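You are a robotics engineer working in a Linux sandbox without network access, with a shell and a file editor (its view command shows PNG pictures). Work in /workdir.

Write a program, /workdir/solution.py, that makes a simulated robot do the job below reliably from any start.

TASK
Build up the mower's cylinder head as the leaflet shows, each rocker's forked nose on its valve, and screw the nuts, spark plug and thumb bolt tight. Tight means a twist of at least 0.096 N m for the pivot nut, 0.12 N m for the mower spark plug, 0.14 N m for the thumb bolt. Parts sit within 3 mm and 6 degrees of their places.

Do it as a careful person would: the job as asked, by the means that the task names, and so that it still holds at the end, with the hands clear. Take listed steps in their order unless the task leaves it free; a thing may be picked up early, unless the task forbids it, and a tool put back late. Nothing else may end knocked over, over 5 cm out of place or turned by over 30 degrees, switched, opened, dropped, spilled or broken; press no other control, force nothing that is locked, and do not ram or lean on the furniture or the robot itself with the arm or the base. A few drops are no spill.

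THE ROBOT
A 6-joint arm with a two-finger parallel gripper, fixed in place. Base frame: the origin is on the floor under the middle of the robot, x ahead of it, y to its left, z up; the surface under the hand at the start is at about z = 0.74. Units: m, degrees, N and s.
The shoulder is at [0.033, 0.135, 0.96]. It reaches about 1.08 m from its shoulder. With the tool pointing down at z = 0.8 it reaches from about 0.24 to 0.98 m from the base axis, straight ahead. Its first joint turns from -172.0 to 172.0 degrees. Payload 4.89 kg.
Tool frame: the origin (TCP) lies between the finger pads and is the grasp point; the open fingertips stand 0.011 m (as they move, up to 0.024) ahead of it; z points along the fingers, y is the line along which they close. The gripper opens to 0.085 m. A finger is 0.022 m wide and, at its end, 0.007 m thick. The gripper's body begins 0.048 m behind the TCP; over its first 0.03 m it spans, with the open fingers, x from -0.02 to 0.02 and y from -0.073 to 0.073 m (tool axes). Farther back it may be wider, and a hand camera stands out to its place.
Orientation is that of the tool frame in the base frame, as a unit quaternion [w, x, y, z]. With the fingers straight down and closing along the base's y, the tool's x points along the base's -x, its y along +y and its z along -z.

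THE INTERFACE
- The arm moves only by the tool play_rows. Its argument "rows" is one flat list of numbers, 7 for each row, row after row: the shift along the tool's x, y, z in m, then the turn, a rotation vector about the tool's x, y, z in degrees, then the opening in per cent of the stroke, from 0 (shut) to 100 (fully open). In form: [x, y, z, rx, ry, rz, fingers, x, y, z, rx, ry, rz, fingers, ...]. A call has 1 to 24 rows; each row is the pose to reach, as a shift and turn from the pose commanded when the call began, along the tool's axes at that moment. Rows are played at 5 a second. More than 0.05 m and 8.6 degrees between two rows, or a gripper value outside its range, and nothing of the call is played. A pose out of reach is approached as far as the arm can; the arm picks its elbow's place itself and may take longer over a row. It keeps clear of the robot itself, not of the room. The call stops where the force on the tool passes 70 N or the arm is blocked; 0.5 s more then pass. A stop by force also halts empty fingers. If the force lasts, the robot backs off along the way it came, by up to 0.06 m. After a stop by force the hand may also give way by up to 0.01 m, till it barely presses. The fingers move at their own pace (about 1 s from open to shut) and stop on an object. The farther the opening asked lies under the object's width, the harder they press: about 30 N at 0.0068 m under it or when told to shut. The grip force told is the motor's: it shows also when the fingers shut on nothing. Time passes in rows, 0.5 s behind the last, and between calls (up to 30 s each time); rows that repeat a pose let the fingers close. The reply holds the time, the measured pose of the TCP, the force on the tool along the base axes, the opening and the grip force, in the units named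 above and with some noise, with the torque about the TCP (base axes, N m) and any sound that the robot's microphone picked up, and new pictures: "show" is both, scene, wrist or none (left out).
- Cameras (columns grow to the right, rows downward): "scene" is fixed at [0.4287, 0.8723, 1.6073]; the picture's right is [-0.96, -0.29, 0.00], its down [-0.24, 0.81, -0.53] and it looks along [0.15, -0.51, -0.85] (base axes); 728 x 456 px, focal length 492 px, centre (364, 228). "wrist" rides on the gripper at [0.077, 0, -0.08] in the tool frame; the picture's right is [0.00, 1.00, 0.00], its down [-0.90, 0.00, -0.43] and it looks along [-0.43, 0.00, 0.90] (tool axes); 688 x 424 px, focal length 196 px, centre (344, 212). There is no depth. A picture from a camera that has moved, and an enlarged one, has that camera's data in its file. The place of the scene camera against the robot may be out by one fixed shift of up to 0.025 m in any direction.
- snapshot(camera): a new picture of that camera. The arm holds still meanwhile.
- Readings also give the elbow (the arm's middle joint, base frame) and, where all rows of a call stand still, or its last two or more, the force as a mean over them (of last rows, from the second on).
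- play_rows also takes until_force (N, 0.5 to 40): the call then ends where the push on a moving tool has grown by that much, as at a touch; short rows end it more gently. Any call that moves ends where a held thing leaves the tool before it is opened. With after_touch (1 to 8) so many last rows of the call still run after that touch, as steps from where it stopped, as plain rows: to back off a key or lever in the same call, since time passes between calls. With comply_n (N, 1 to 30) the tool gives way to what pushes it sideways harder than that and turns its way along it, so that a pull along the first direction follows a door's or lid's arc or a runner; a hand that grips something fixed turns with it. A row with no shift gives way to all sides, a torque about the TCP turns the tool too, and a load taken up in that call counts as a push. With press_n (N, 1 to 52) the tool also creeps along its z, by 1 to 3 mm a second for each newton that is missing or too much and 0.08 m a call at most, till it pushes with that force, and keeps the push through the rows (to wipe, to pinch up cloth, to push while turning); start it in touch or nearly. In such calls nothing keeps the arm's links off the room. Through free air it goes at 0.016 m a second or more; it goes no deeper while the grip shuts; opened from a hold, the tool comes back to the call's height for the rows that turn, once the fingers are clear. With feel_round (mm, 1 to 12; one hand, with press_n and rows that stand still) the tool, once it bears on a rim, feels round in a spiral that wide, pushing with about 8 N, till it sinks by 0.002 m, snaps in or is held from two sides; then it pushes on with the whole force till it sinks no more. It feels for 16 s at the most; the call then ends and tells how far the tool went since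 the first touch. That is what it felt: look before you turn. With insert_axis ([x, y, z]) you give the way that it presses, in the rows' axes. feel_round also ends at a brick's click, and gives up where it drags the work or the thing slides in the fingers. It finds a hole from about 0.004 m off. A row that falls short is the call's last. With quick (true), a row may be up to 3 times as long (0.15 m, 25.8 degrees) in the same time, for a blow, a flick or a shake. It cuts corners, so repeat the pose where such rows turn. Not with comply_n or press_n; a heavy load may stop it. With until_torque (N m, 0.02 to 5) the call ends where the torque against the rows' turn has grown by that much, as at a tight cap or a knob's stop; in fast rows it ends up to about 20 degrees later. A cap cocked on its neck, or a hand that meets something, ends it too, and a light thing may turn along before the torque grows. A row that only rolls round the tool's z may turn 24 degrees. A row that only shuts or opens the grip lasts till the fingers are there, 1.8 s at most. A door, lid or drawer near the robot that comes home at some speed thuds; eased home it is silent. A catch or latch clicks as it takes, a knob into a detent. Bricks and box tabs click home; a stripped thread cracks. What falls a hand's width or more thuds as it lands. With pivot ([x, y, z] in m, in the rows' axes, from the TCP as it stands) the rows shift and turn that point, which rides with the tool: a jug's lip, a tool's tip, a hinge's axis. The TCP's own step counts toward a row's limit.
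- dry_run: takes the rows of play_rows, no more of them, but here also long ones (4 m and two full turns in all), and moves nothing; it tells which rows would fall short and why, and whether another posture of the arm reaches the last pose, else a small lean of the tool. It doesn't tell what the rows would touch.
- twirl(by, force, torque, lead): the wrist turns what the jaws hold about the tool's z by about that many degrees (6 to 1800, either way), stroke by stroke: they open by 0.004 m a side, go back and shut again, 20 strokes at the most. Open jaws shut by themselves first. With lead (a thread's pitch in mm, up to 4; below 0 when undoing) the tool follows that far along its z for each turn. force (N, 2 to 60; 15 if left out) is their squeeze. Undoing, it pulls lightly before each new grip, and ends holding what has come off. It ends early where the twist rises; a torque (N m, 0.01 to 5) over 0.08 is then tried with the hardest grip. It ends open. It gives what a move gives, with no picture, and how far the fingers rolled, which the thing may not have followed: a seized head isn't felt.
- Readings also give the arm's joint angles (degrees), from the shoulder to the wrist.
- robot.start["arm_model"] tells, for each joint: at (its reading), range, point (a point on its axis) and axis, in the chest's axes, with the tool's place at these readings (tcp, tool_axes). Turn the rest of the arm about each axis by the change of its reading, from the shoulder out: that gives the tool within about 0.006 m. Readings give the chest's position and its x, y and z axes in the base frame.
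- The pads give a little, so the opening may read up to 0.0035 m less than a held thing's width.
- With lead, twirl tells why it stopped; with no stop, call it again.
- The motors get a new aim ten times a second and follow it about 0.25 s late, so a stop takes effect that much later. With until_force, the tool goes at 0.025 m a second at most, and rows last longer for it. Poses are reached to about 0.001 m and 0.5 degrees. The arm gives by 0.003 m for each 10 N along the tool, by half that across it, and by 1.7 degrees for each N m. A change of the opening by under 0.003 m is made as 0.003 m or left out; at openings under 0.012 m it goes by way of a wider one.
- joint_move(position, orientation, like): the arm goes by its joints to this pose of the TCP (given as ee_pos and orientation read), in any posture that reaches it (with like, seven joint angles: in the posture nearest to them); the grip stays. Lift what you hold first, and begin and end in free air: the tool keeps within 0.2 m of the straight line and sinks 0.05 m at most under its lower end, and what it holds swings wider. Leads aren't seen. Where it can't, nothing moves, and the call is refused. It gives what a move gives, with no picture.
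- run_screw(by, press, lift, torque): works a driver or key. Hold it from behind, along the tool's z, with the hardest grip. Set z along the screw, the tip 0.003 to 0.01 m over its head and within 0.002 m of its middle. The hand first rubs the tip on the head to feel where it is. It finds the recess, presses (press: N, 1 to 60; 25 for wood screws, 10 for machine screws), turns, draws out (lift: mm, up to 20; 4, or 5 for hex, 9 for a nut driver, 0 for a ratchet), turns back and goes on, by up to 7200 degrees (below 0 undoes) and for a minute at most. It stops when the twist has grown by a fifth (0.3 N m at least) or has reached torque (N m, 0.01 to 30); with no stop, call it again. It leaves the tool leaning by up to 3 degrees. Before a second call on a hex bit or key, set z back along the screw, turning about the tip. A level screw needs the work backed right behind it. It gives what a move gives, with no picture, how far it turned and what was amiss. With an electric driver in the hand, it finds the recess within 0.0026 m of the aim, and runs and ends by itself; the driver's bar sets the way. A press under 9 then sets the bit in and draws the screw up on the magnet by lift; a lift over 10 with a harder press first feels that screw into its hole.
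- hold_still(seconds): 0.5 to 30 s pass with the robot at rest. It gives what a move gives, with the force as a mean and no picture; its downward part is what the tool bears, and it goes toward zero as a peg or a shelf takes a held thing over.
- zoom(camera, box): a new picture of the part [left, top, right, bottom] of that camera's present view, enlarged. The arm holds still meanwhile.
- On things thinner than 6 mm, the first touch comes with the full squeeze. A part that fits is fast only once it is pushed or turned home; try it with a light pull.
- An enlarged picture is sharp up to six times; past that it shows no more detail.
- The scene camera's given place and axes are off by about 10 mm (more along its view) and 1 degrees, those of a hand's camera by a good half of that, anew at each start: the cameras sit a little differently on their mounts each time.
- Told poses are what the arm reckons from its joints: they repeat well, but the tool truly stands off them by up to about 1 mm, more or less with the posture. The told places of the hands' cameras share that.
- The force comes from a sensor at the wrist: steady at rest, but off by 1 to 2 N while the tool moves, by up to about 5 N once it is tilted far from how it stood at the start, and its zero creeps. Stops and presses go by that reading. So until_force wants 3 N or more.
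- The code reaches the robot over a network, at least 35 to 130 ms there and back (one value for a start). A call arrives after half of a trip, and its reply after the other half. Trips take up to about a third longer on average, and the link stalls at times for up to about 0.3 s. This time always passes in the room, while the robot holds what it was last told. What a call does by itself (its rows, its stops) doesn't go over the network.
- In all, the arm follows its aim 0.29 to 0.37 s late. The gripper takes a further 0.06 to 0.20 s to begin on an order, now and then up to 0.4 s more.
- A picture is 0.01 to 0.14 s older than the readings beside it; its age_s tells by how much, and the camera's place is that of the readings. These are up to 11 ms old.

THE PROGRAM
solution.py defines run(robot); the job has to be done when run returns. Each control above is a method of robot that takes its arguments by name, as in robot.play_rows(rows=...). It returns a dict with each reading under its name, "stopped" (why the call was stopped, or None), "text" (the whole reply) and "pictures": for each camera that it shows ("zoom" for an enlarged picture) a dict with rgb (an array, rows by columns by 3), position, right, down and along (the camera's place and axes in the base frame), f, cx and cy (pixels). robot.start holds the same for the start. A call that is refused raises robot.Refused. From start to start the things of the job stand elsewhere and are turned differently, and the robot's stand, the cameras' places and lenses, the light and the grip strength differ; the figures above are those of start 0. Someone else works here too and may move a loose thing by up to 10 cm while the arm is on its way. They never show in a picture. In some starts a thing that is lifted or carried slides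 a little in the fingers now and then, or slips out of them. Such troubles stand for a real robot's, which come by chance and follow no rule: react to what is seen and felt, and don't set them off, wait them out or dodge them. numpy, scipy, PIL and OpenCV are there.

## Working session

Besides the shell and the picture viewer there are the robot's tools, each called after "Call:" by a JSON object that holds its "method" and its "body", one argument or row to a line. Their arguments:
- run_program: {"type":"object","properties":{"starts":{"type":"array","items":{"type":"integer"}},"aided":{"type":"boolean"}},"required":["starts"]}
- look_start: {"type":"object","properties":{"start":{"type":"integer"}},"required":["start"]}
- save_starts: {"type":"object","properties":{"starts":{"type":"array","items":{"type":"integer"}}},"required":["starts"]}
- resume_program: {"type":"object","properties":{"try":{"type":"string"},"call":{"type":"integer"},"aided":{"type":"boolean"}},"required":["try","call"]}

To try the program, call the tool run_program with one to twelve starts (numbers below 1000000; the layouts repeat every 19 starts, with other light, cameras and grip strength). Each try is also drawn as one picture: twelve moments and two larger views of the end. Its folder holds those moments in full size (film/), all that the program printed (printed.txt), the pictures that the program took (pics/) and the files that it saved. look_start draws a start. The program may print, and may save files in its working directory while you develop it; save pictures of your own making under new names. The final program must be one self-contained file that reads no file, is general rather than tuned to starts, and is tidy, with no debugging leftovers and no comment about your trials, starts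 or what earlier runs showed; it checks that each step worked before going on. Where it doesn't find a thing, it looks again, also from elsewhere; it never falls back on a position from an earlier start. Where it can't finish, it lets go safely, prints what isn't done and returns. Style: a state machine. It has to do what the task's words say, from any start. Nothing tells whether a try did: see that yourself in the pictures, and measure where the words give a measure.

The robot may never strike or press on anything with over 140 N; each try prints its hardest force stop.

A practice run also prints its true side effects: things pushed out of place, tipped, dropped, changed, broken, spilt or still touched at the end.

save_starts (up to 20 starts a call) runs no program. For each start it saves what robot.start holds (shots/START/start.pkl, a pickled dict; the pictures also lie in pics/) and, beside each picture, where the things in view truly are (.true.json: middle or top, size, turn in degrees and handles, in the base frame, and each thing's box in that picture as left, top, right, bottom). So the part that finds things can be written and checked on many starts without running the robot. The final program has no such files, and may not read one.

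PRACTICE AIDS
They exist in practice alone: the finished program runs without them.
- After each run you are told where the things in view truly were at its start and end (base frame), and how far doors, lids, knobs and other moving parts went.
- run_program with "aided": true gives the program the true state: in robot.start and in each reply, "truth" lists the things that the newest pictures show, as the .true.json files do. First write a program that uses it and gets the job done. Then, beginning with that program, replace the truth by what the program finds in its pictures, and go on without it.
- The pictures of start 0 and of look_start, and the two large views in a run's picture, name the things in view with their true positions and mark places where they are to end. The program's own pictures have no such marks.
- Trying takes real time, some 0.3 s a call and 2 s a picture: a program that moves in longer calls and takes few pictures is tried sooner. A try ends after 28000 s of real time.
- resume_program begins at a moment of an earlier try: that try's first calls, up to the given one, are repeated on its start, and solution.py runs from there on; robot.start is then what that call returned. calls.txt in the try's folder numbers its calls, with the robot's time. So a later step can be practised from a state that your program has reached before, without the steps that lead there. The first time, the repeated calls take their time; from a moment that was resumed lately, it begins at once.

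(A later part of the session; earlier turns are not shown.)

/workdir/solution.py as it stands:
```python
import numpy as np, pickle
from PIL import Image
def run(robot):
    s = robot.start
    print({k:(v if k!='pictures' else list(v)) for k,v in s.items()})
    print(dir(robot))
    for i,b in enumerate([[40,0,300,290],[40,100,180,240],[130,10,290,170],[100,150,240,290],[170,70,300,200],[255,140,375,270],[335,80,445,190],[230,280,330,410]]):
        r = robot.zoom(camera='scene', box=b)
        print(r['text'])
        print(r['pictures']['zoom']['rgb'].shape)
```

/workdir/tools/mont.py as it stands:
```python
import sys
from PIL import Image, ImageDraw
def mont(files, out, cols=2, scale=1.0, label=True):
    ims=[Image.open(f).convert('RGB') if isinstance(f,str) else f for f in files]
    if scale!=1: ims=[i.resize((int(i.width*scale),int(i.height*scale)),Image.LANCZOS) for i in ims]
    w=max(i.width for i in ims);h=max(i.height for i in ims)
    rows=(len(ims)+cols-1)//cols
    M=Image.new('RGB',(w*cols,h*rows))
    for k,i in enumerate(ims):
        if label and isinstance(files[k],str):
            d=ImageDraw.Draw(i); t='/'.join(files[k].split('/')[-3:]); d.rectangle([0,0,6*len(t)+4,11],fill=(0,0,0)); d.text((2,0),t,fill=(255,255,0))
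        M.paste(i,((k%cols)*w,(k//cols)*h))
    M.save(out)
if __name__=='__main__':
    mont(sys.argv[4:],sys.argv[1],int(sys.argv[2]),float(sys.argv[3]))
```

View /workdir/v/a.png

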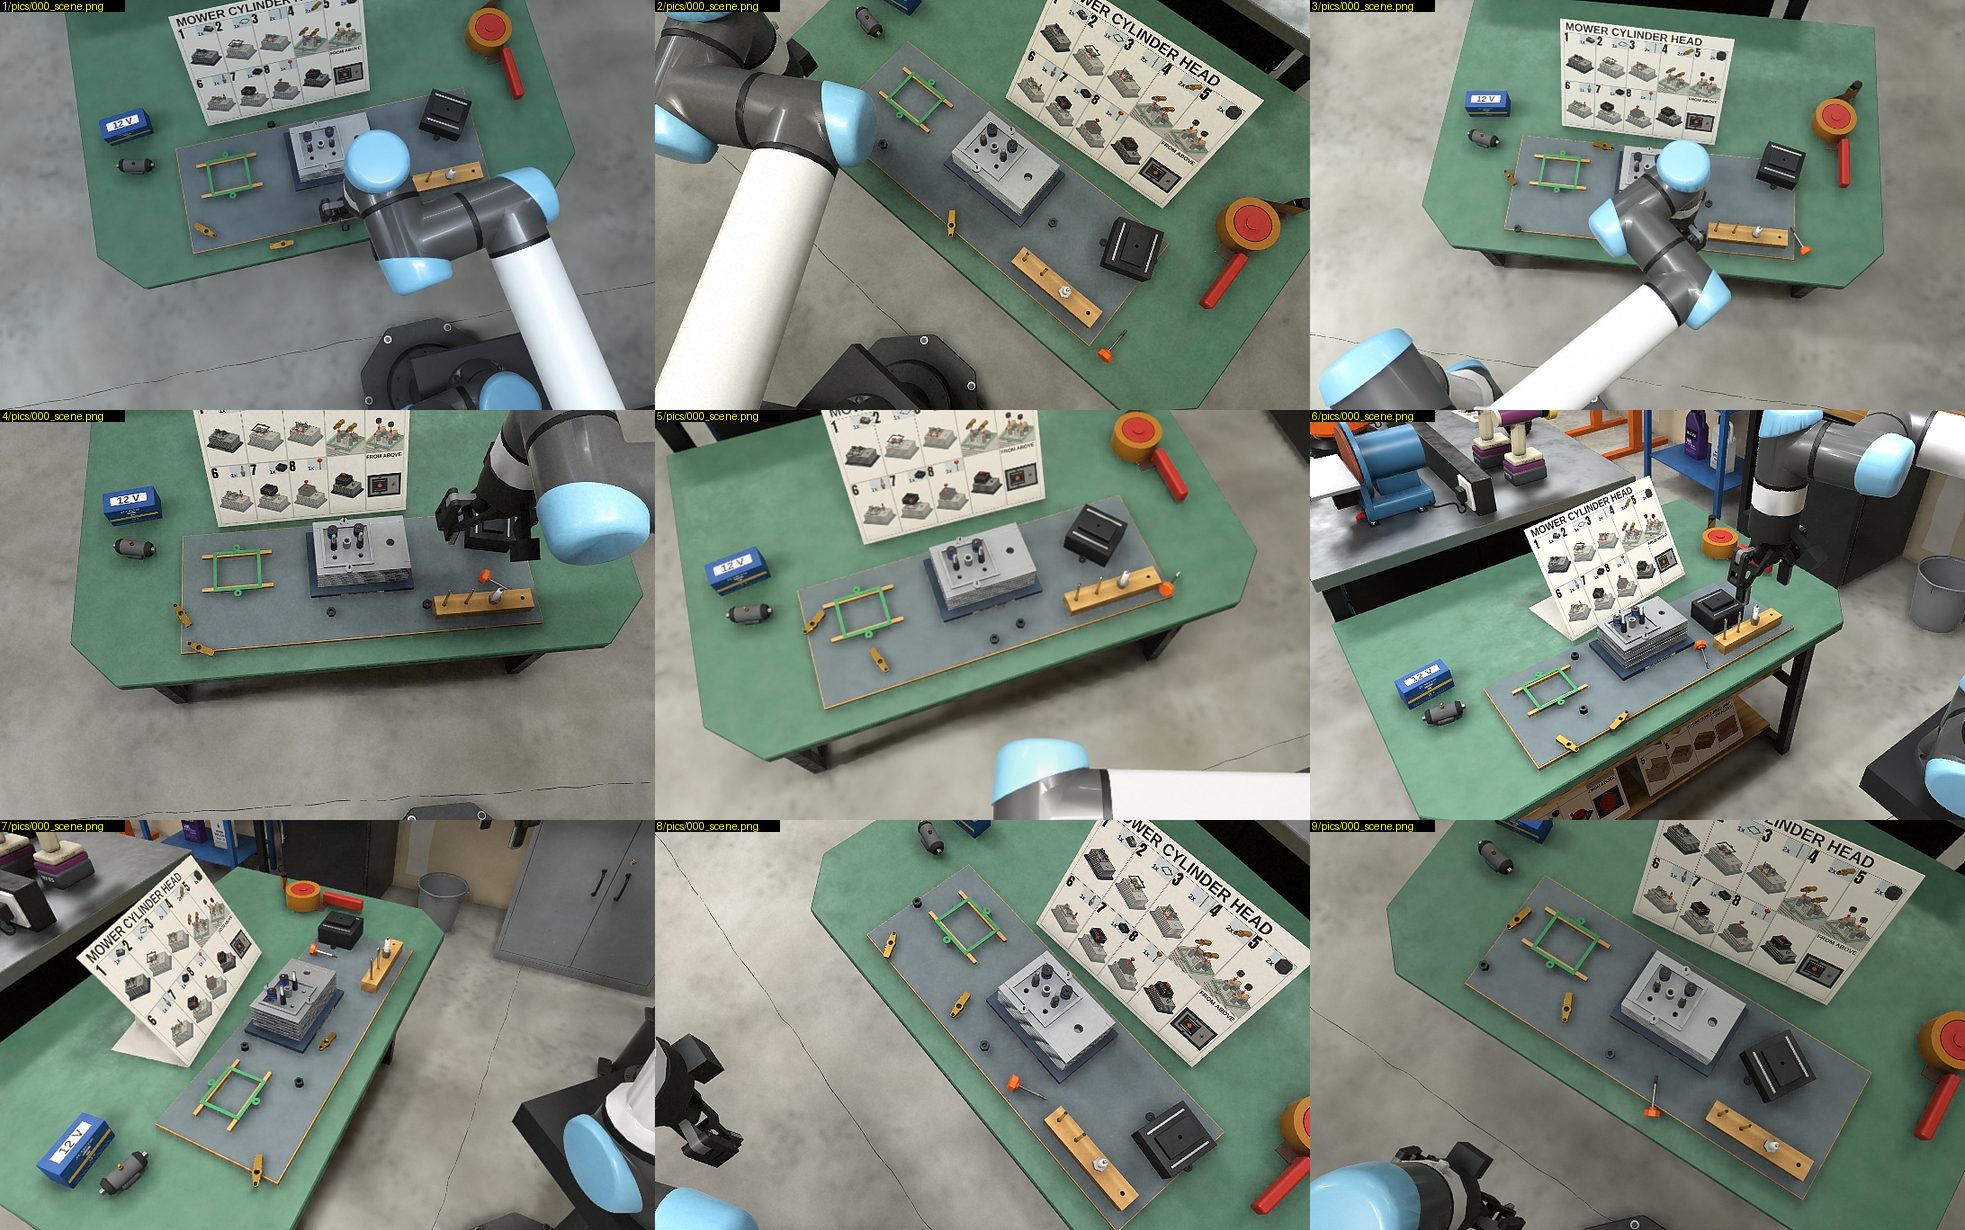

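View /workdir/v/b.png

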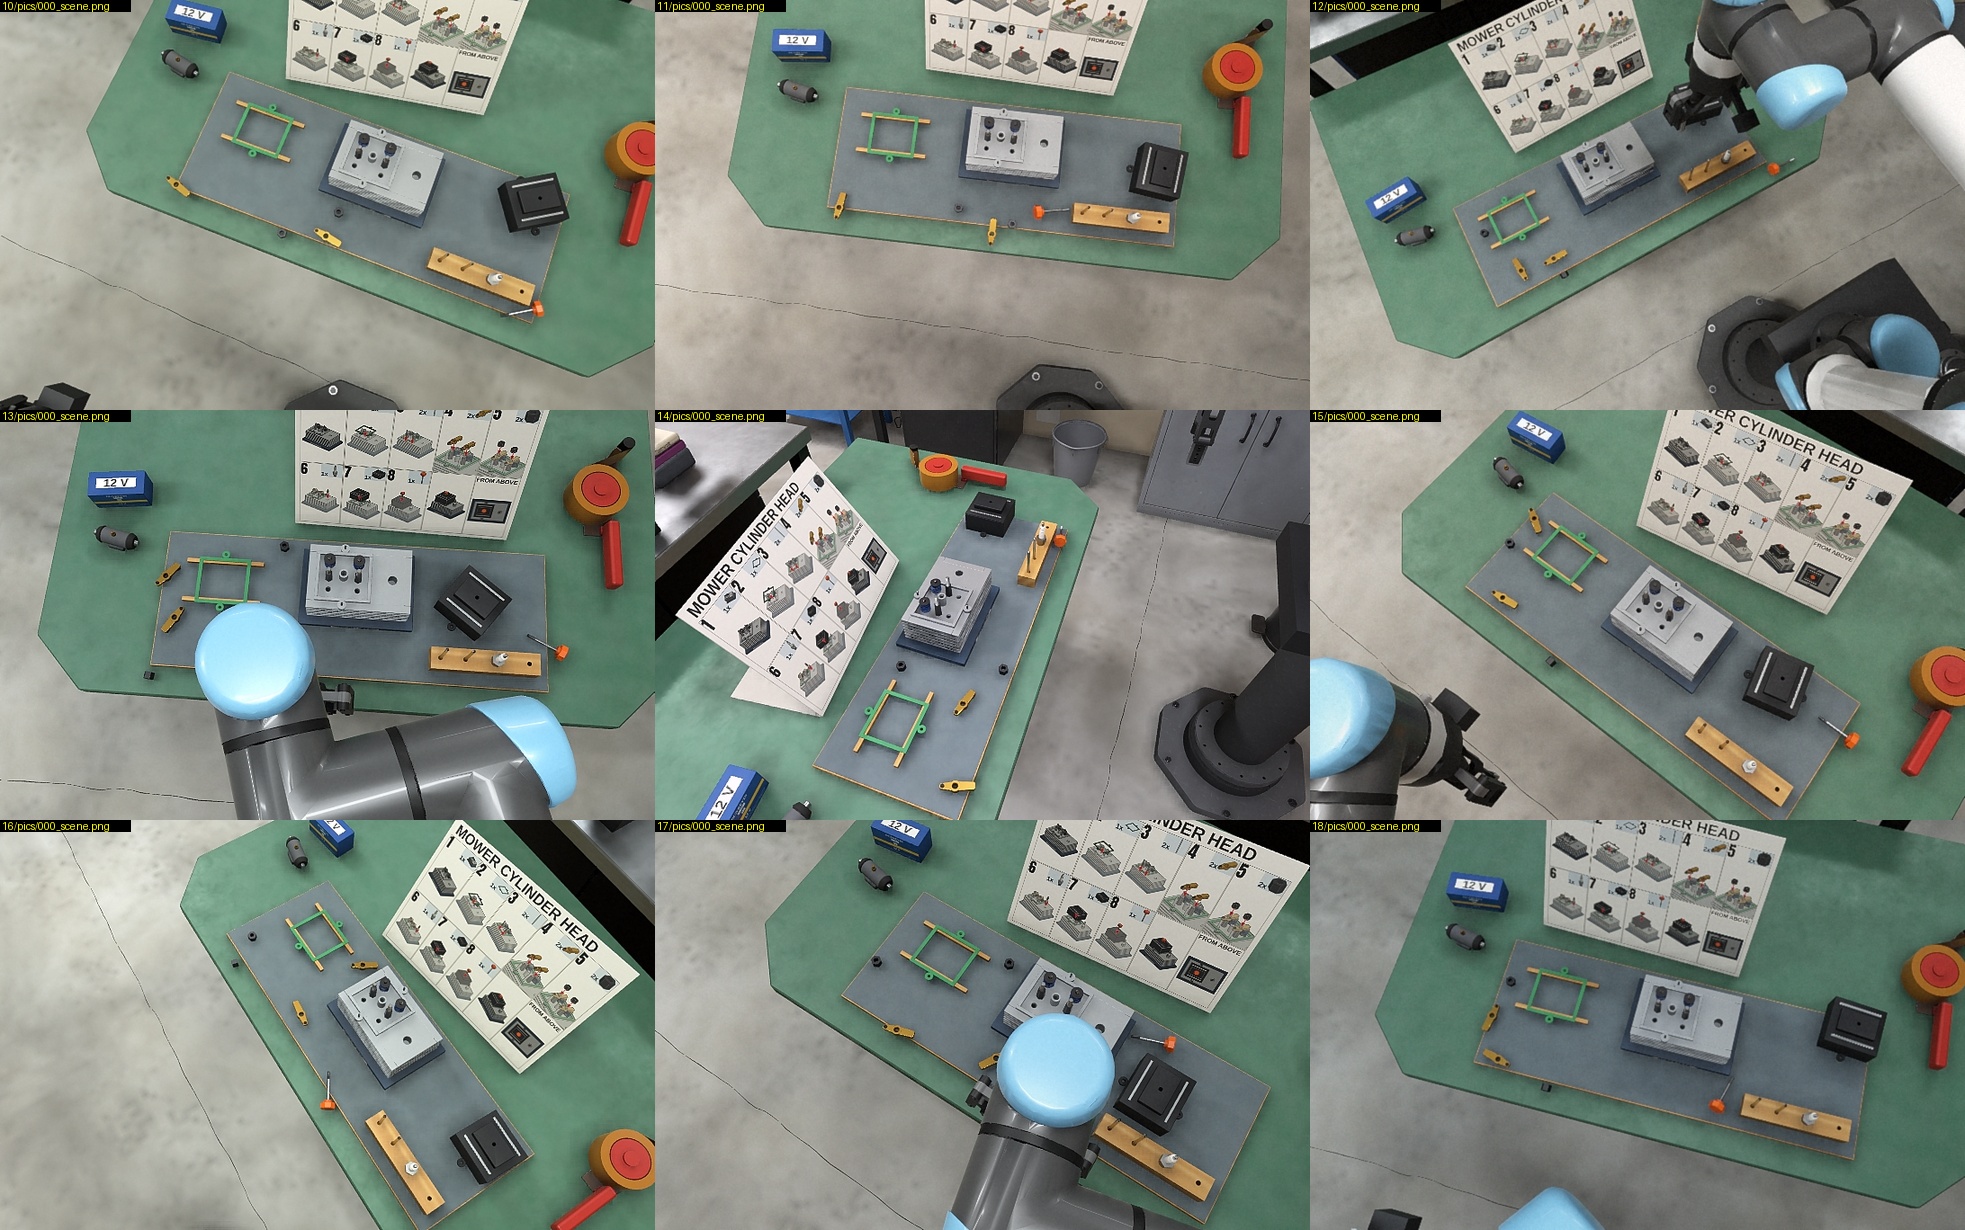

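```bash
cd /workdir; mkdir -p dev; cat > dev/base.py <<'EOF'
import numpy as np, pickle, time
from scipy.spatial.transform import Rotation as Rot
def Rz(d): return Rot.from_euler('z',d,degrees=True).as_matrix()
def Ry(d): return Rot.from_euler('y',d,degrees=True).as_matrix()
def Rx(d): return Rot.from_euler('x',d,degrees=True).as_matrix()
DOWN=np.diag([-1.,1.,-1.])
class A:
    def __init__(s,robot):
        s.r=robot; s.grip=100.; s.log=[]; s.take(robot.start); s.n=0
    def take(s,r):
        s.last=r
        if 'ee_pos' in r:
            s.p=np.array(r['ee_pos'],float); q=r['orientation']; s.R=Rot.from_quat([q[1],q[2],q[3],q[0]]).as_matrix()
        return r
    def move(s,p=None,R=None,grip=None,step=0.045,turn=8.,hold=1,**kw):
        p=s.p.copy() if p is None else np.array(p,float); R=s.R.copy() if R is None else R
        if grip is not None: s.grip=grip
        while True:
            d=s.R.T@(p-s.p); w=Rot.from_matrix(s.R.T@R).as_rotvec(degrees=True)
            n=max(1,int(np.ceil(max(np.linalg.norm(d)/step,np.linalg.norm(w)/turn))))
            m=min(n,24-hold); rows=[]
            for i in list(range(1,m+1))+[m]*hold: rows+=list(d*i/n)+list(w*i/n)+[s.grip]
            r=s.take(s.r.play_rows(rows=[float(v) for v in rows],**kw))
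            if m==n or r['stopped']: return r
    def shot(s,tag,pt=None,mag=6.,cam='wrist'):
        if pt is None: pic=s.r.snapshot(camera=cam)['pictures'][cam]
        else:
            pc=s.p+s.R@[0.077,0,-0.08]; d=np.array(pt)-pc
            ax=s.R@np.array([[0,1,0],[-0.9014,0,-0.433],[-0.433,0,0.9014]]).T
            c=ax.T@d; u=344+196.4*c[0]/c[2]; v=212+196.4*c[1]/c[2]
            w=688/mag/2;h=424/mag/2; u=min(max(u,w),688-w); v=min(max(v,h),424-h)
            pic=s.r.zoom(camera='wrist',box=[float(u-w),float(v-h),float(u+w),float(v+h)])['pictures']['zoom']
        s.log.append(dict(tag=tag,pic=pic,p=s.p.copy(),R=s.R.copy(),width=s.last.get('width'),joints=s.last.get('joint angles')))
        return pic
    def save(s): pickle.dump(s.log,open('log.pkl','wb'))
    def camto(s,pt,dist,yaw,tilt):
        """camera at dist from pt, on its axis; tilt=0 tool vertical"""
        R=Rz(yaw)@DOWN@Ry(tilt); al=R@[-0.433,0,0.9014]
        p=np.array(pt)-al*dist-R@[0.077,0,-0.08]
        return p,R
EOF
cat > dev/e1.py <<'EOF'
def run(robot):
    a=A(robot)
    T={}
    for t in robot.start['truth']: T.setdefault(t['name'],[]).append(t)
    head=np.array(T['mower cylinder head'][0]['centre']); c=head+[0,0.035,0.025]
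    def go(p,R):
        r=a.move(p,R); e=a.p-p; w=Rot.from_matrix(R.T@a.R).as_rotvec(degrees=True)
        r=a.move(p,R); e2=a.p-p; w2=Rot.from_matrix(R.T@a.R).as_rotvec(degrees=True)
        print(np.round(e*1e3,2),np.round(w,2),np.round(e2*1e3,2),np.round(w2,2),r['joint angles'],r['stopped'],r['force'],r['time'])
        return r
    for yaw,tilt in [(0,25),(0,0),(0,-20),(60,0),(90,25),(90,-10),(-60,0),(-90,25),(-90,-10)]:
        p,R=a.camto(c,0.22,yaw,tilt); r=go(p,R)
        a.shot(f'head {yaw} {tilt}',c,4)
        a.shot(f'headw {yaw} {tilt}',c,2)
    print(r['text']); print({k:v for k,v in r.items() if k not in('text','truth')})
    a.save()
EOF
cat dev/base.py dev/e1.py > solution.py
```

```text
(no output)
```

Call:
{"method": "run_program", "body": {
  "starts": [2],
  "aided": true
}}

```text
start 2: the program ran to its end; ended at 34 s after 36 calls; force stops 0; side effects: none; picture: runs/003_start2/film.png
truly, at the start (base frame, m): cover gasket middle [0.627, 0.4, 0.762], turned -90.0 degrees; push rod middle [0.504, -0.015, 0.799], turned -90.0 degrees; rocker arm middle [0.501, 0.497, 0.758], turned 162.0 degrees; push rod middle [0.504, -0.061, 0.799], turned -90.0 degrees; rocker arm middle [0.465, 0.149, 0.758], turned -52.0 degrees; valve cover middle [0.658, -0.165, 0.784], turned -161.0 degrees; pivot nut middle [0.501, 0.382, 0.758], turned -71.0 degrees; pivot nut middle [0.604, -0.01, 0.758], turned 114.0 degrees; mower spark plug middle [0.502, -0.115, 0.806], turned -90.0 degrees; thumb bolt middle [0.494, -0.255, 0.749], turned -98.0 degrees; mower cylinder head middle [0.627, 0.142, 0.815], turned -90.0 degrees; engine board middle [0.592, 0.15, 0.761], turned -90.0 degrees
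truly, at the end (base frame, m): cover gasket middle [0.627, 0.4, 0.762], turned -90.0 degrees; push rod middle [0.504, -0.015, 0.799], turned -90.0 degrees; rocker arm middle [0.501, 0.497, 0.758], turned 162.0 degrees; push rod middle [0.504, -0.061, 0.799], turned -90.0 degrees; rocker arm middle [0.465, 0.149, 0.758], turned -52.0 degrees; valve cover middle [0.658, -0.165, 0.784], turned -161.0 degrees; pivot nut middle [0.501, 0.382, 0.758], turned -71.0 degrees; pivot nut middle [0.604, -0.01, 0.758], turned 114.0 degrees; mower spark plug middle [0.502, -0.115, 0.806], turned -90.0 degrees; thumb bolt middle [0.494, -0.255, 0.749], turned -98.0 degrees; mower cylinder head middle [0.627, 0.142, 0.815], turned -90.0 degrees; engine board middle [0.592, 0.15, 0.761], turned -90.0 degrees; engine leaflet middle [0.869, 0.048, 0.873], turned -88.0 degrees
[-0.15 -0.8  -0.44] [-0.09  0.29 -0.14] [0.05 1.   0.86] [ 0.34 -0.04  0.07] [3.7, 34.5, 0.0, 69.2, 78.8, 88.8, 3.4] None [-1.0, 1.6, 0.3] 3.6
[-0.34  0.3  -0.51] [-0.11 -0.23  0.  ] [ 0.36 -0.5  -0.11] [-0.11 -0.11  0.  ] [4.3, 14.7, 0.0, 101.2, 116.1, 89.9, 4.4] None [0.5, -0.1, 0.0] 6.8
[0.02 0.6  0.27] [ 0.11 -0.15 -0.02] [-0.28 -0.8   0.07] [ 0.11 -0.04 -0.02] [5.6, 5.6, 0.0, 123.0, 148.4, 92.0, 5.2] None [1.4, -0.5, 0.2] 9.8
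[-0.27  0.21 -0.71] [-0.51 -0.03  0.25] [ 0.83 -0.29  0.19] [-0.06  0.1  -0.26] [2.8, 15.3, 0.0, 100.3, 115.5, 90.1, -57.4] None [-0.2, 0.0, 0.0] 13.7
[-0.3   0.35 -0.54] [0.2  0.24 0.21] [-0.4   0.05  0.86] [-0.05 -0.17  0.24] [16.9, 24.4, 0.0, 89.4, 106.0, 113.6, -71.3] None [-0.2, 0.0, -0.2] 17.1
[ 1.   -0.07 -0.44] [-0.1   0.18 -0.24] [-0.4   0.43 -0.34] [-0.1   0.18 -0.24] [-3.7, 15.0, 0.0, 102.0, 116.3, 80.2, -94.1] None [0.8, 0.4, -0.2] 20.5
[ 0.43 -0.11  0.19] [-0.13  0.47  0.41] [ 0.33 -0.01  0.29] [-0.26  0.02 -0.1 ] [5.9, 16.4, 0.0, 98.8, 115.4, 90.0, 65.8] None [0.9, -0.3, 0.8] 26.7
[ 0.   -0.15  0.56] [ 0.25 -0.25 -0.03] [ 0.   -0.35 -0.44] [-0.03 -0.09 -0.25] [-9.5, 14.9, 0.0, 104.0, 114.6, 65.4, 79.4] None [0.9, 0.7, 0.8] 30.0
[0.3  0.77 0.56] [-0.06 -0.14  0.25] [-0.4  -0.23 -0.54] [0.26 0.34 0.22] [11.8, 20.8, 0.0, 93.5, 112.1, 99.4, 102.2] None [0.3, 0.2, 0.5] 33.4
time: 33.4
ee_pos: [0.6266, 0.2153, 0.9528]
orientation: [0.058, 0.706, 0.703, -0.061]
force: [0.3, 0.2, 0.5]
wrist_torque: [0.0, 0.05, 0.0]
width: 0.0852
grip_force: 0.1
joint angles: [11.8, 20.8, 0.0, 93.5, 112.1, 99.4, 102.2]
elbow: [0.207, 0.0381, 1.3569]
joints allow a turn about the tool's z of: [70.0, -270.0]
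chest position: [-0.0001, -0.0, 0.9602]
chest axes: [[1.0, 0.0, 0.0], [0.0, 1.0, 0.0], [0.0, 0.0, 1.0]]
{'stopped': None, 'time': 33.4, 'ee_pos': [0.6266, 0.2153, 0.9528], 'orientation': [0.058, 0.706, 0.703, -0.061], 'force': [0.3, 0.2, 0.5], 'wrist_torque': [0.0, 0.05, 0.0], 'width': 0.0852, 'grip_force': 0.1, 'joint angles': [11.8, 20.8, 0.0, 93.5, 112.1, 99.4, 102.2], 'elbow': [0.207, 0.0381, 1.3569], "joints allow a turn about the tool's z of": [70.0, -270.0], 'chest position': [-0.0001, -0.0, 0.9602], 'chest axes': [[1.0, 0.0, 0.0], [0.0, 1.0, 0.0], [0.0, 0.0, 1.0]], 'pictures': {}}
```

```bash
ls /workdir/runs/*
```

```text
/workdir/runs/002_start0:
calls.txt
film
film.png
pics
printed.txt
solution.py

/workdir/runs/003_start2:
calls.txt
film
film.png
log.pkl
pics
printed.txt
solution.py
```

```bash
cd /workdir; python3 - <<'EOF'
import pickle,numpy as np
np.set_printoptions(precision=5,suppress=True,linewidth=200)
L=pickle.load(open('runs/003_start2/log.pkl','rb'))
for e in L:
    p=e['pic']; R=e['R']
    C=np.array([p['right'],p['down'],p['along']]).T
    print(e['tag'],p['position'],R.T@(np.array(p['position'])-e['p']),(R.T@C)[:,2],(R.T@C)[:,0],p['f'],p['cx'],p['cy'],p['rgb'].shape,p.get('age_s'))
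EOF
python3 tools/mont.py v/a.png 3 0.95 $(ls runs/003_start2/pics/*zoom.png | awk 'NR%2==1')
```

```text
head 0 25 [0.6198 0.178  1.061 ] [ 0.08129 -0.00056 -0.0782 ] [-0.43234  0.00065  0.90169] [ 0.00001  1.00001 -0.00072] 785.7 344.8 212.4 (424, 688, 3) 0.035
headw 0 25 [0.6198 0.178  1.061 ] [ 0.08129 -0.00056 -0.0782 ] [-0.43234  0.00075  0.90169] [ 0.00005  1.00001 -0.00081] 392.9 344.4 212.2 (424, 688, 3) 0.031
head 0 0 [0.5277 0.176  1.0363] [ 0.08124 -0.00034 -0.07826] [-0.4319  -0.0003   0.90187] [-0.0005  1.      0.    ] 785.7 343.2 214.0 (424, 688, 3) 0.025
headw 0 0 [0.5277 0.176  1.0363] [ 0.08124 -0.00034 -0.07826] [-0.432   -0.0003   0.90187] [-0.0005  1.      0.0001] 392.9 343.6 213.0 (424, 688, 3) 0.042
head 0 -20 [0.4664 0.1758 0.9911] [ 0.08069 -0.00053 -0.07849] [-0.43038  0.00083  0.90268] [-0.00019  1.      -0.00096] 785.7 340.4 211.6 (424, 688, 3) 0.036
headw 0 -20 [0.4664 0.1758 0.9911] [ 0.08069 -0.00053 -0.07849] [-0.43038  0.00083  0.90268] [-0.00016  1.      -0.00087] 392.9 342.2 211.8 (424, 688, 3) 0.019
head 60 0 [0.5785 0.09   1.0372] [ 0.08164 -0.00019 -0.07856] [-0.43081 -0.00211  0.90245] [-0.00011  0.99999  0.0023 ] 785.7 341.6 212.0 (424, 688, 3) 0.036
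headw 60 0 [0.5785 0.09   1.0372] [ 0.08164 -0.00019 -0.07856] [-0.43081 -0.00211  0.90245] [-0.00011  0.99999  0.0022 ] 392.9 342.8 212.0 (424, 688, 3) 0.019
head 90 25 [0.6267 0.1689 1.061 ] [ 0.08193 -0.00037 -0.07801] [-0.43176  0.00047  0.90197] [0.00103 1.      0.00002] 785.7 345.6 213.6 (424, 688, 3) 0.036
headw 90 25 [0.6267 0.1689 1.061 ] [ 0.08193 -0.00037 -0.07801] [-0.43167  0.00047  0.90201] [0.00103 1.      0.00002] 392.9 344.8 212.8 (424, 688, 3) 0.039
head 90 -10 [0.6271 0.045  1.0165] [ 0.0817  -0.00003 -0.07858] [-0.43107 -0.00117  0.90231] [0.00119 1.00001 0.00187] 785.7 346.4 211.2 (424, 688, 3) 0.033
headw 90 -10 [0.6271 0.045  1.0165] [ 0.0817  -0.00003 -0.07858] [-0.43107 -0.00117  0.90231] [0.00129 1.00001 0.00185] 392.9 345.2 211.6 (424, 688, 3) 0.05
head -60 0 [0.5776 0.2624 1.037 ] [ 0.0806   0.00013 -0.07838] [-0.43118  0.00024  0.9022 ] [ 0.0005   0.99999 -0.00003] 785.7 346.8 212.8 (424, 688, 3) 0.021
headw -60 0 [0.5776 0.2624 1.037 ] [ 0.0806   0.00013 -0.07838] [-0.43113  0.00015  0.9022 ] [0.0005  0.99999 0.00007] 392.9 345.4 212.4 (424, 688, 3) 0.017
head -90 25 [0.6266 0.1835 1.06  ] [ 0.08099 -0.      -0.07871] [-0.42925  0.00197  0.90324] [-0.00073  1.00001 -0.00255] 785.7 344.4 214.0 (424, 688, 3) 0.045
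headw -90 25 [0.6266 0.1835 1.06  ] [ 0.08099 -0.      -0.07871] [-0.42925  0.00197  0.90324] [-0.00073  1.00001 -0.00255] 392.9 344.2 213.0 (424, 688, 3) 0.028
head -90 -10 [0.6276 0.3078 1.0166] [ 0.08049  0.00033 -0.07841] [-0.43075  0.00131  0.90243] [ 0.00059  1.00001 -0.00119] 785.7 340.4 209.2 (424, 688, 3) 0.045
headw -90 -10 [0.6276 0.3078 1.0166] [ 0.08049  0.00033 -0.07841] [-0.43087  0.00131  0.90235] [ 0.0005   1.00001 -0.00117] 392.9 342.2 210.6 (424, 688, 3) 0.041
```

View /workdir/v/a.png

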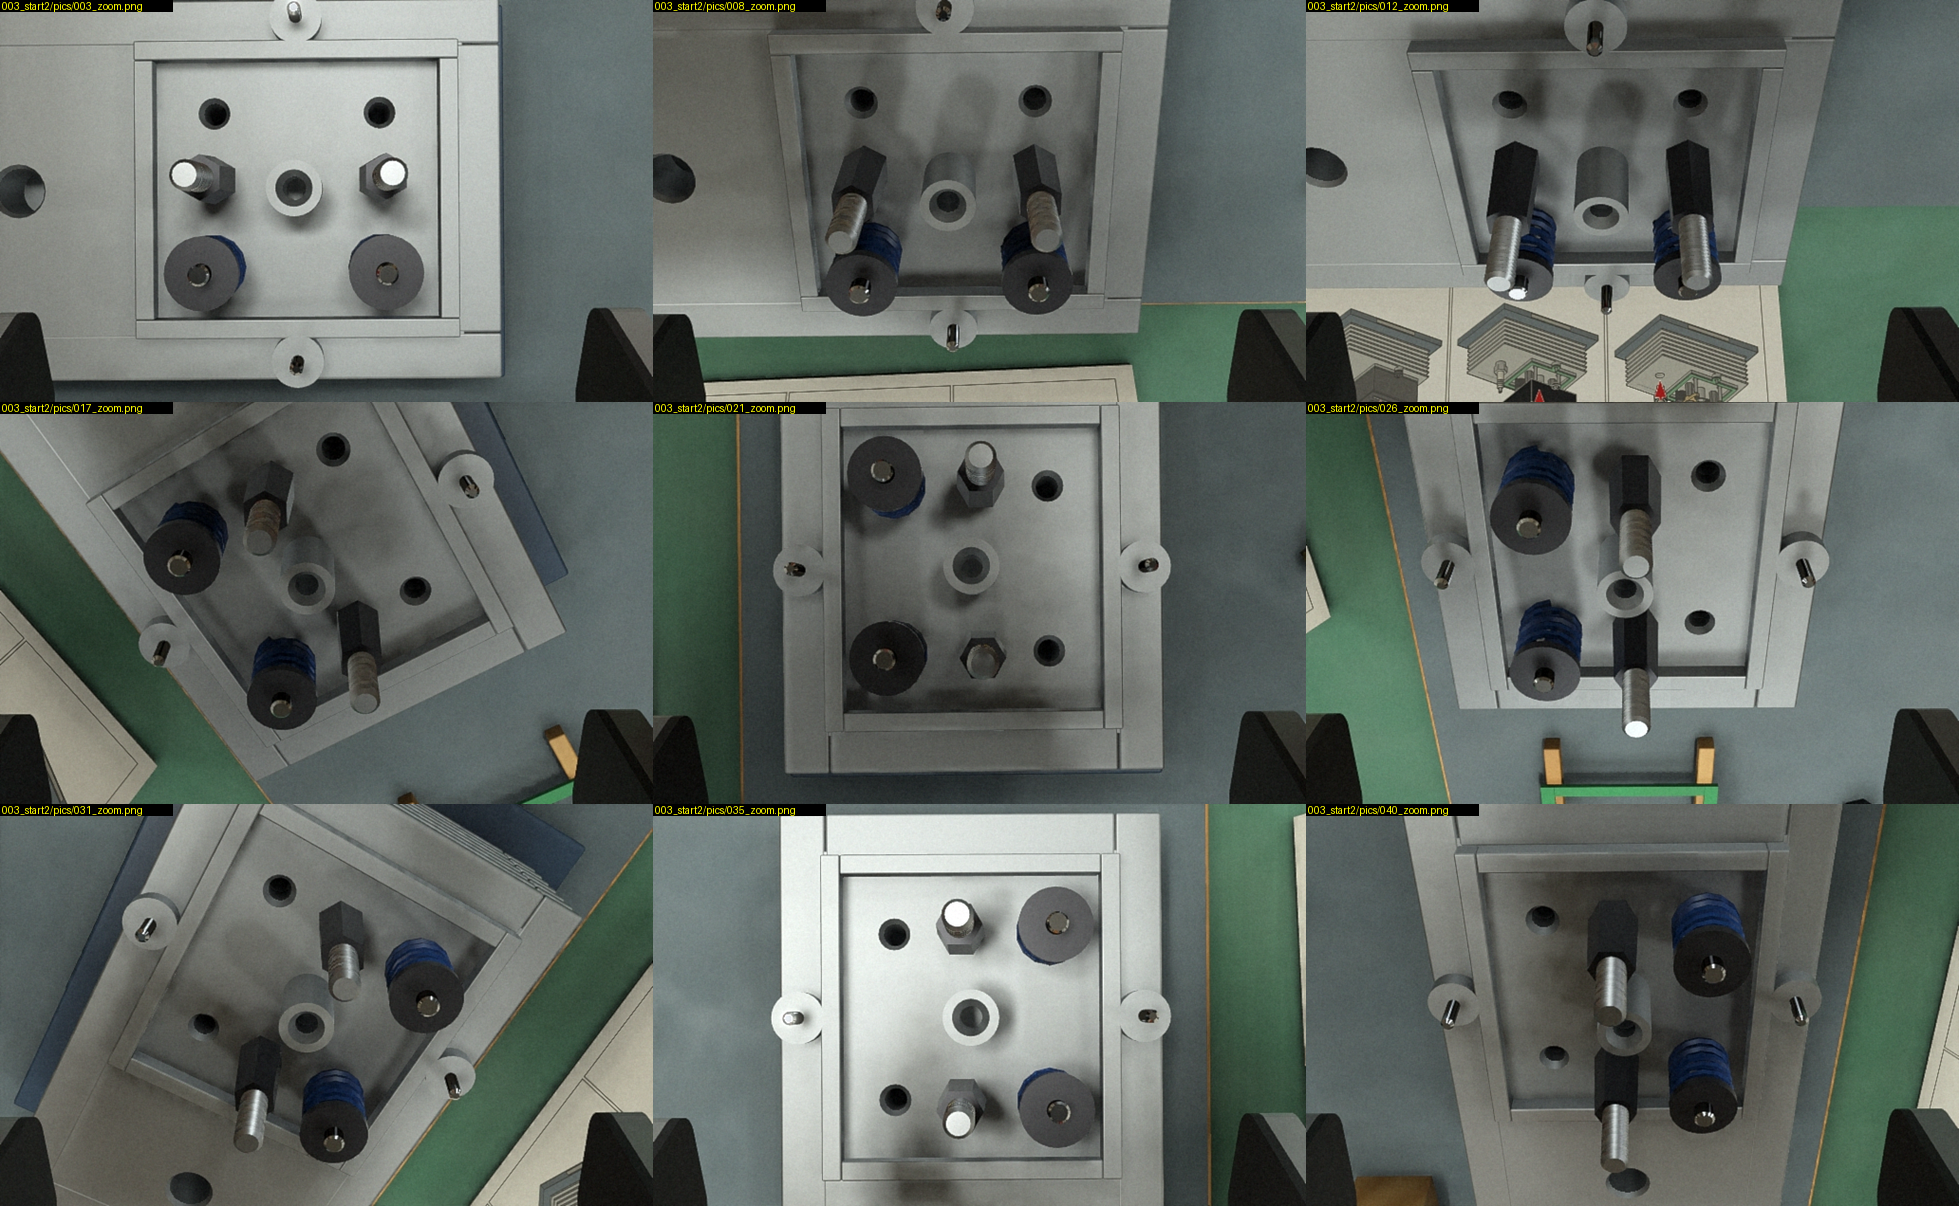

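```bash
cd /workdir; python3 - <<'EOF'
s=open('dev/base.py').read()
s=s.replace("""        s.r=robot; s.grip=100.; s.log=[]; s.take(robot.start); s.n=0
""","""        s.r=robot; s.grip=100.; s.log=[]; s.take(robot.start); s.n=0; s.sync()
    def sync(s): s.p,s.R=s.mp.copy(),s.mR.copy()
""")
s=s.replace("s.p=np.array(r['ee_pos'],float); q=r['orientation']; s.R=","s.mp=np.array(r['ee_pos'],float); q=r['orientation']; s.mR=")
s=s.replace("""            if m==n or r['stopped']: return r""","""            if r['stopped']:
                s.sync(); return r
            s.p=s.p+s.R@d*m/n; s.R=s.R@Rot.from_rotvec(w*m/n,degrees=True).as_matrix()
            if m==n: return r""")
s=s.replace("R=s.R.copy(),width","R=s.R.copy(),mp=s.mp.copy(),mR=s.mR.copy(),width")
open('dev/base.py','w').write(s)
EOF
cat > dev/e2.py <<'EOF'
def run(robot):
    a=A(robot)
    T={}
    for t in robot.start['truth']: T.setdefault(t['name'],[]).append(t)
    def view(name,c,dist,views,mag):
        for yaw,tilt in views:
            p,R=a.camto(c,dist,yaw,tilt)
            a.move([p[0],p[1],max(a.p[2],p[2],0.93)],R)
            r=a.move(p,R)
            if r['stopped']: print(name,r['stopped'])
            a.shot(f'{name} {yaw} {tilt}',c,mag)
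        a.move([a.p[0],a.p[1],max(a.p[2],0.95)])
    for i,t in enumerate(T['rocker arm']):
        view(f'rocker{i}',t['centre'],0.16,[(0,25),(0,-25),(90,-25),(-60,-20)],6)
    for i,t in enumerate(T['pivot nut']):
        if t['centre'][0]<0.6: view(f'nut{i}',t['centre'],0.16,[(0,25),(0,-25),(70,-10),(-60,-20)],6)
    view('gasket',T['cover gasket'][0]['centre'],0.2,[(0,25),(0,-20),(-90,0)],3)
    view('plug',T['mower spark plug'][0]['centre'],0.2,[(0,25),(0,-30),(90,0)],3)
    view('rod',T['push rod'][0]['centre'],0.2,[(0,25),(0,-30)],4)
    view('bolt',T['thumb bolt'][0]['centre'],0.23,[(0,25),(90,25)],6)
    view('cover',T['valve cover'][0]['centre'],0.22,[(0,25),(60,-10),(90,0)],3)
    a.save()
EOF
cat dev/base.py dev/e2.py > solution.py
```

```text
(no output)
```

Call:
{"method": "run_program", "body": {
  "starts": [1],
  "aided": true
}}

```text
start 1: the program ran to its end; ended at 124 s after 83 calls; force stops 0; side effects: none; picture: runs/004_start1/film.png
truly, at the start (base frame, m): cover gasket middle [0.677, 0.45, 0.762], turned -90.0 degrees; push rod middle [0.554, 0.035, 0.799], turned -90.0 degrees; rocker arm middle [0.554, 0.531, 0.758], turned -41.0 degrees; push rod middle [0.554, -0.011, 0.799], turned -90.0 degrees; rocker arm middle [0.484, 0.359, 0.745], turned 179.0 degrees; valve cover middle [0.705, -0.097, 0.784], turned 57.0 degrees; pivot nut middle [0.49, 0.202, 0.748], turned -24.0 degrees; pivot nut middle [0.787, 0.325, 0.748], turned 90.0 degrees; mower spark plug middle [0.552, -0.065, 0.806], turned -90.0 degrees; thumb bolt middle [0.631, 0.037, 0.761], turned 15.0 degrees; mower cylinder head middle [0.677, 0.192, 0.815], turned -90.0 degrees
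truly, at the end (base frame, m): cover gasket middle [0.677, 0.45, 0.762], turned -90.0 degrees; push rod middle [0.554, 0.035, 0.799], turned -90.0 degrees; rocker arm middle [0.554, 0.531, 0.758], turned -41.0 degrees; push rod middle [0.554, -0.011, 0.799], turned -90.0 degrees; rocker arm middle [0.484, 0.359, 0.745], turned 179.0 degrees; valve cover middle [0.705, -0.097, 0.784], turned 57.0 degrees; pivot nut middle [0.49, 0.202, 0.748], turned -24.0 degrees; pivot nut middle [0.787, 0.325, 0.748], turned 90.0 degrees; mower spark plug middle [0.552, -0.065, 0.806], turned -90.0 degrees; thumb bolt middle [0.631, 0.037, 0.761], turned 15.0 degrees; red tape gun middle [0.865, -0.275, 0.769], turned 0.0 degrees; mower cylinder head middle [0.677, 0.192, 0.815], turned -90.0 degrees; engine board middle [0.642, 0.2, 0.761], turned -90.0 degrees
```

```bash
cd /workdir; python3 - <<'EOF'
import pickle,numpy as np,sys,glob
sys.path.insert(0,'tools')
from mont import mont
from PIL import Image
np.set_printoptions(precision=4,suppress=True,linewidth=200)
L=pickle.load(open(sorted(glob.glob('runs/*/log.pkl'))[-1],'rb'))
for e in L:
    p=e['pic']; R=e['R']
    C=np.array([p['right'],p['down'],p['along']]).T
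    print(e['tag'],R.T@(np.array(p['position'])-e['p']),(R.T@C)[:,2],(R.T@C)[:,0],(e['mp']-e['p'])*1e3)
mont([Image.fromarray(e['pic']['rgb']) for e in L[:12]],'v/a.png',4,0.72)
mont([Image.fromarray(e['pic']['rgb']) for e in L[12:]],'v/b.png',4,0.72)
EOF
```

```text
rocker0 0 25 [ 0.0796 -0.0377 -0.0765] [-0.4772  0.0019  0.8788] [-0.      1.     -0.0021] [  1.5611 -37.9     -0.5441]
rocker0 0 -25 [ 0.0814 -0.0375 -0.0729] [-0.478   0.0009  0.8784] [-0.0007  1.     -0.0015] [  0.9455 -37.9     -3.2693]
rocker0 90 -25 [ 0.1119  0.0005 -0.0942] [-0.4334 -0.0318  0.9006] [0.0236 0.9986 0.0467] [  1.3    -38.0545  -1.8693]
rocker0 -60 -20 [ 0.0487 -0.0202 -0.0646] [-0.4515  0.0322  0.8917] [-0.0159  0.9989 -0.0442] [  0.8557 -37.9405  -2.7912]
rocker1 0 25 [ 0.0778 -0.0374 -0.0728] [-0.4796  0.0001  0.8774] [0.0004 1.     0.0001] [  1.7611 -37.8     -4.5441]
rocker1 0 -25 [ 0.0827 -0.0368 -0.0689] [-0.4785 -0.0035  0.8782] [-0.0023  1.      0.0027] [  1.0455 -37.4     -7.5693]
rocker1 90 -25 [ 0.113   0.001  -0.0897] [-0.433  -0.0363  0.9007] [0.0217 0.9984 0.0507] [  1.1    -37.1545  -6.3693]
rocker1 -60 -20 [ 0.0506 -0.0192 -0.0604] [-0.4571  0.0305  0.8889] [-0.0171  0.999  -0.0431] [  1.4557 -37.4405  -6.7912]
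nut0 0 25 [ 0.0773 -0.0372 -0.0727] [-0.4746  0.0025  0.8802] [-0.0008  1.     -0.0032] [  1.6611 -37.3     -4.8441]
nut0 0 -25 [ 0.0837 -0.0372 -0.0691] [-0.4755  0.0021  0.8798] [-0.0003  1.     -0.0026] [  0.5455 -37.2     -7.7693]
nut0 70 -10 [ 0.1139 -0.01   -0.078 ] [-0.4485 -0.0405  0.8929] [0.0057 0.9988 0.0483] [  0.8141 -37.5644  -6.8889]
nut0 -60 -20 [ 0.0506 -0.0196 -0.0609] [-0.4558  0.0316  0.8895] [-0.0149  0.999  -0.0431] [  0.8557 -37.1405  -6.7912]
gasket 0 25 [ 0.0852 -0.0374 -0.081 ] [-0.4769 -0.0012  0.8789] [-0.0018  1.      0.0004] [ -1.7796 -37.6      6.0583]
gasket 0 -20 [ 0.0815 -0.0378 -0.0778] [-0.4784  0.0035  0.8781] [-0.0009  1.     -0.0046] [ -0.9812 -37.7      1.351 ]
gasket -90 0 [ 0.0393 -0.0062 -0.0849] [-0.4281  0.0497  0.9024] [ 0.0022  0.9985 -0.0539] [ -1.7  -37.8    4.12]
plug 0 25 [ 0.0847 -0.0375 -0.0721] [-0.4797  0.004   0.8774] [ 0.0003  1.     -0.0044] [ -4.7796 -37.3     -2.0417]
plug 0 -30 [ 0.0872 -0.0367 -0.0725] [-0.4762 -0.0003  0.8793] [0.0007 1.     0.0009] [ -3.7462 -37.2     -6.745 ]
plug 90 0 [ 0.1145  0.0088 -0.0758] [-0.433  -0.0499  0.9   ] [-0.0022  0.9985  0.0543] [ -4.2  -37.8   -4.08]
rod 0 25 [ 0.0838 -0.0371 -0.0731] [-0.4742  0.0003  0.8804] [0.0015 1.     0.0005] [ -3.9796 -37.5     -1.8417]
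rod 0 -30 [ 0.0868 -0.0367 -0.072 ] [-0.4776  0.0006  0.8786] [-0.005   1.     -0.0033] [ -2.9462 -37.2     -6.545 ]
bolt 0 25 [ 0.0853 -0.0376 -0.0763] [-0.4774  0.0033  0.8787] [-0.0012  1.     -0.0044] [ -3.7351 -37.5      1.6601]
bolt 90 25 [ 0.1111  0.01   -0.0645] [-0.4297 -0.0558  0.9012] [-0.0267  0.9984  0.049 ] [ -3.8    -37.8351   0.1601]
cover 0 25 [ 0.087  -0.0384 -0.0801] [-0.4759  0.0035  0.8795] [-0.0001  1.     -0.0041] [ -4.0499 -38.6      5.8595]
cover 60 -10 [ 0.1133 -0.0121 -0.0869] [-0.4556 -0.0391  0.8893] [0.0033 0.999  0.0456] [ -4.2367 -38.535    2.6602]
cover 90 0 [ 0.1148  0.009  -0.0843] [-0.4291 -0.0486  0.9019] [-0.0026  0.9986  0.0526] [ -4.8   -38.34    3.792]
```

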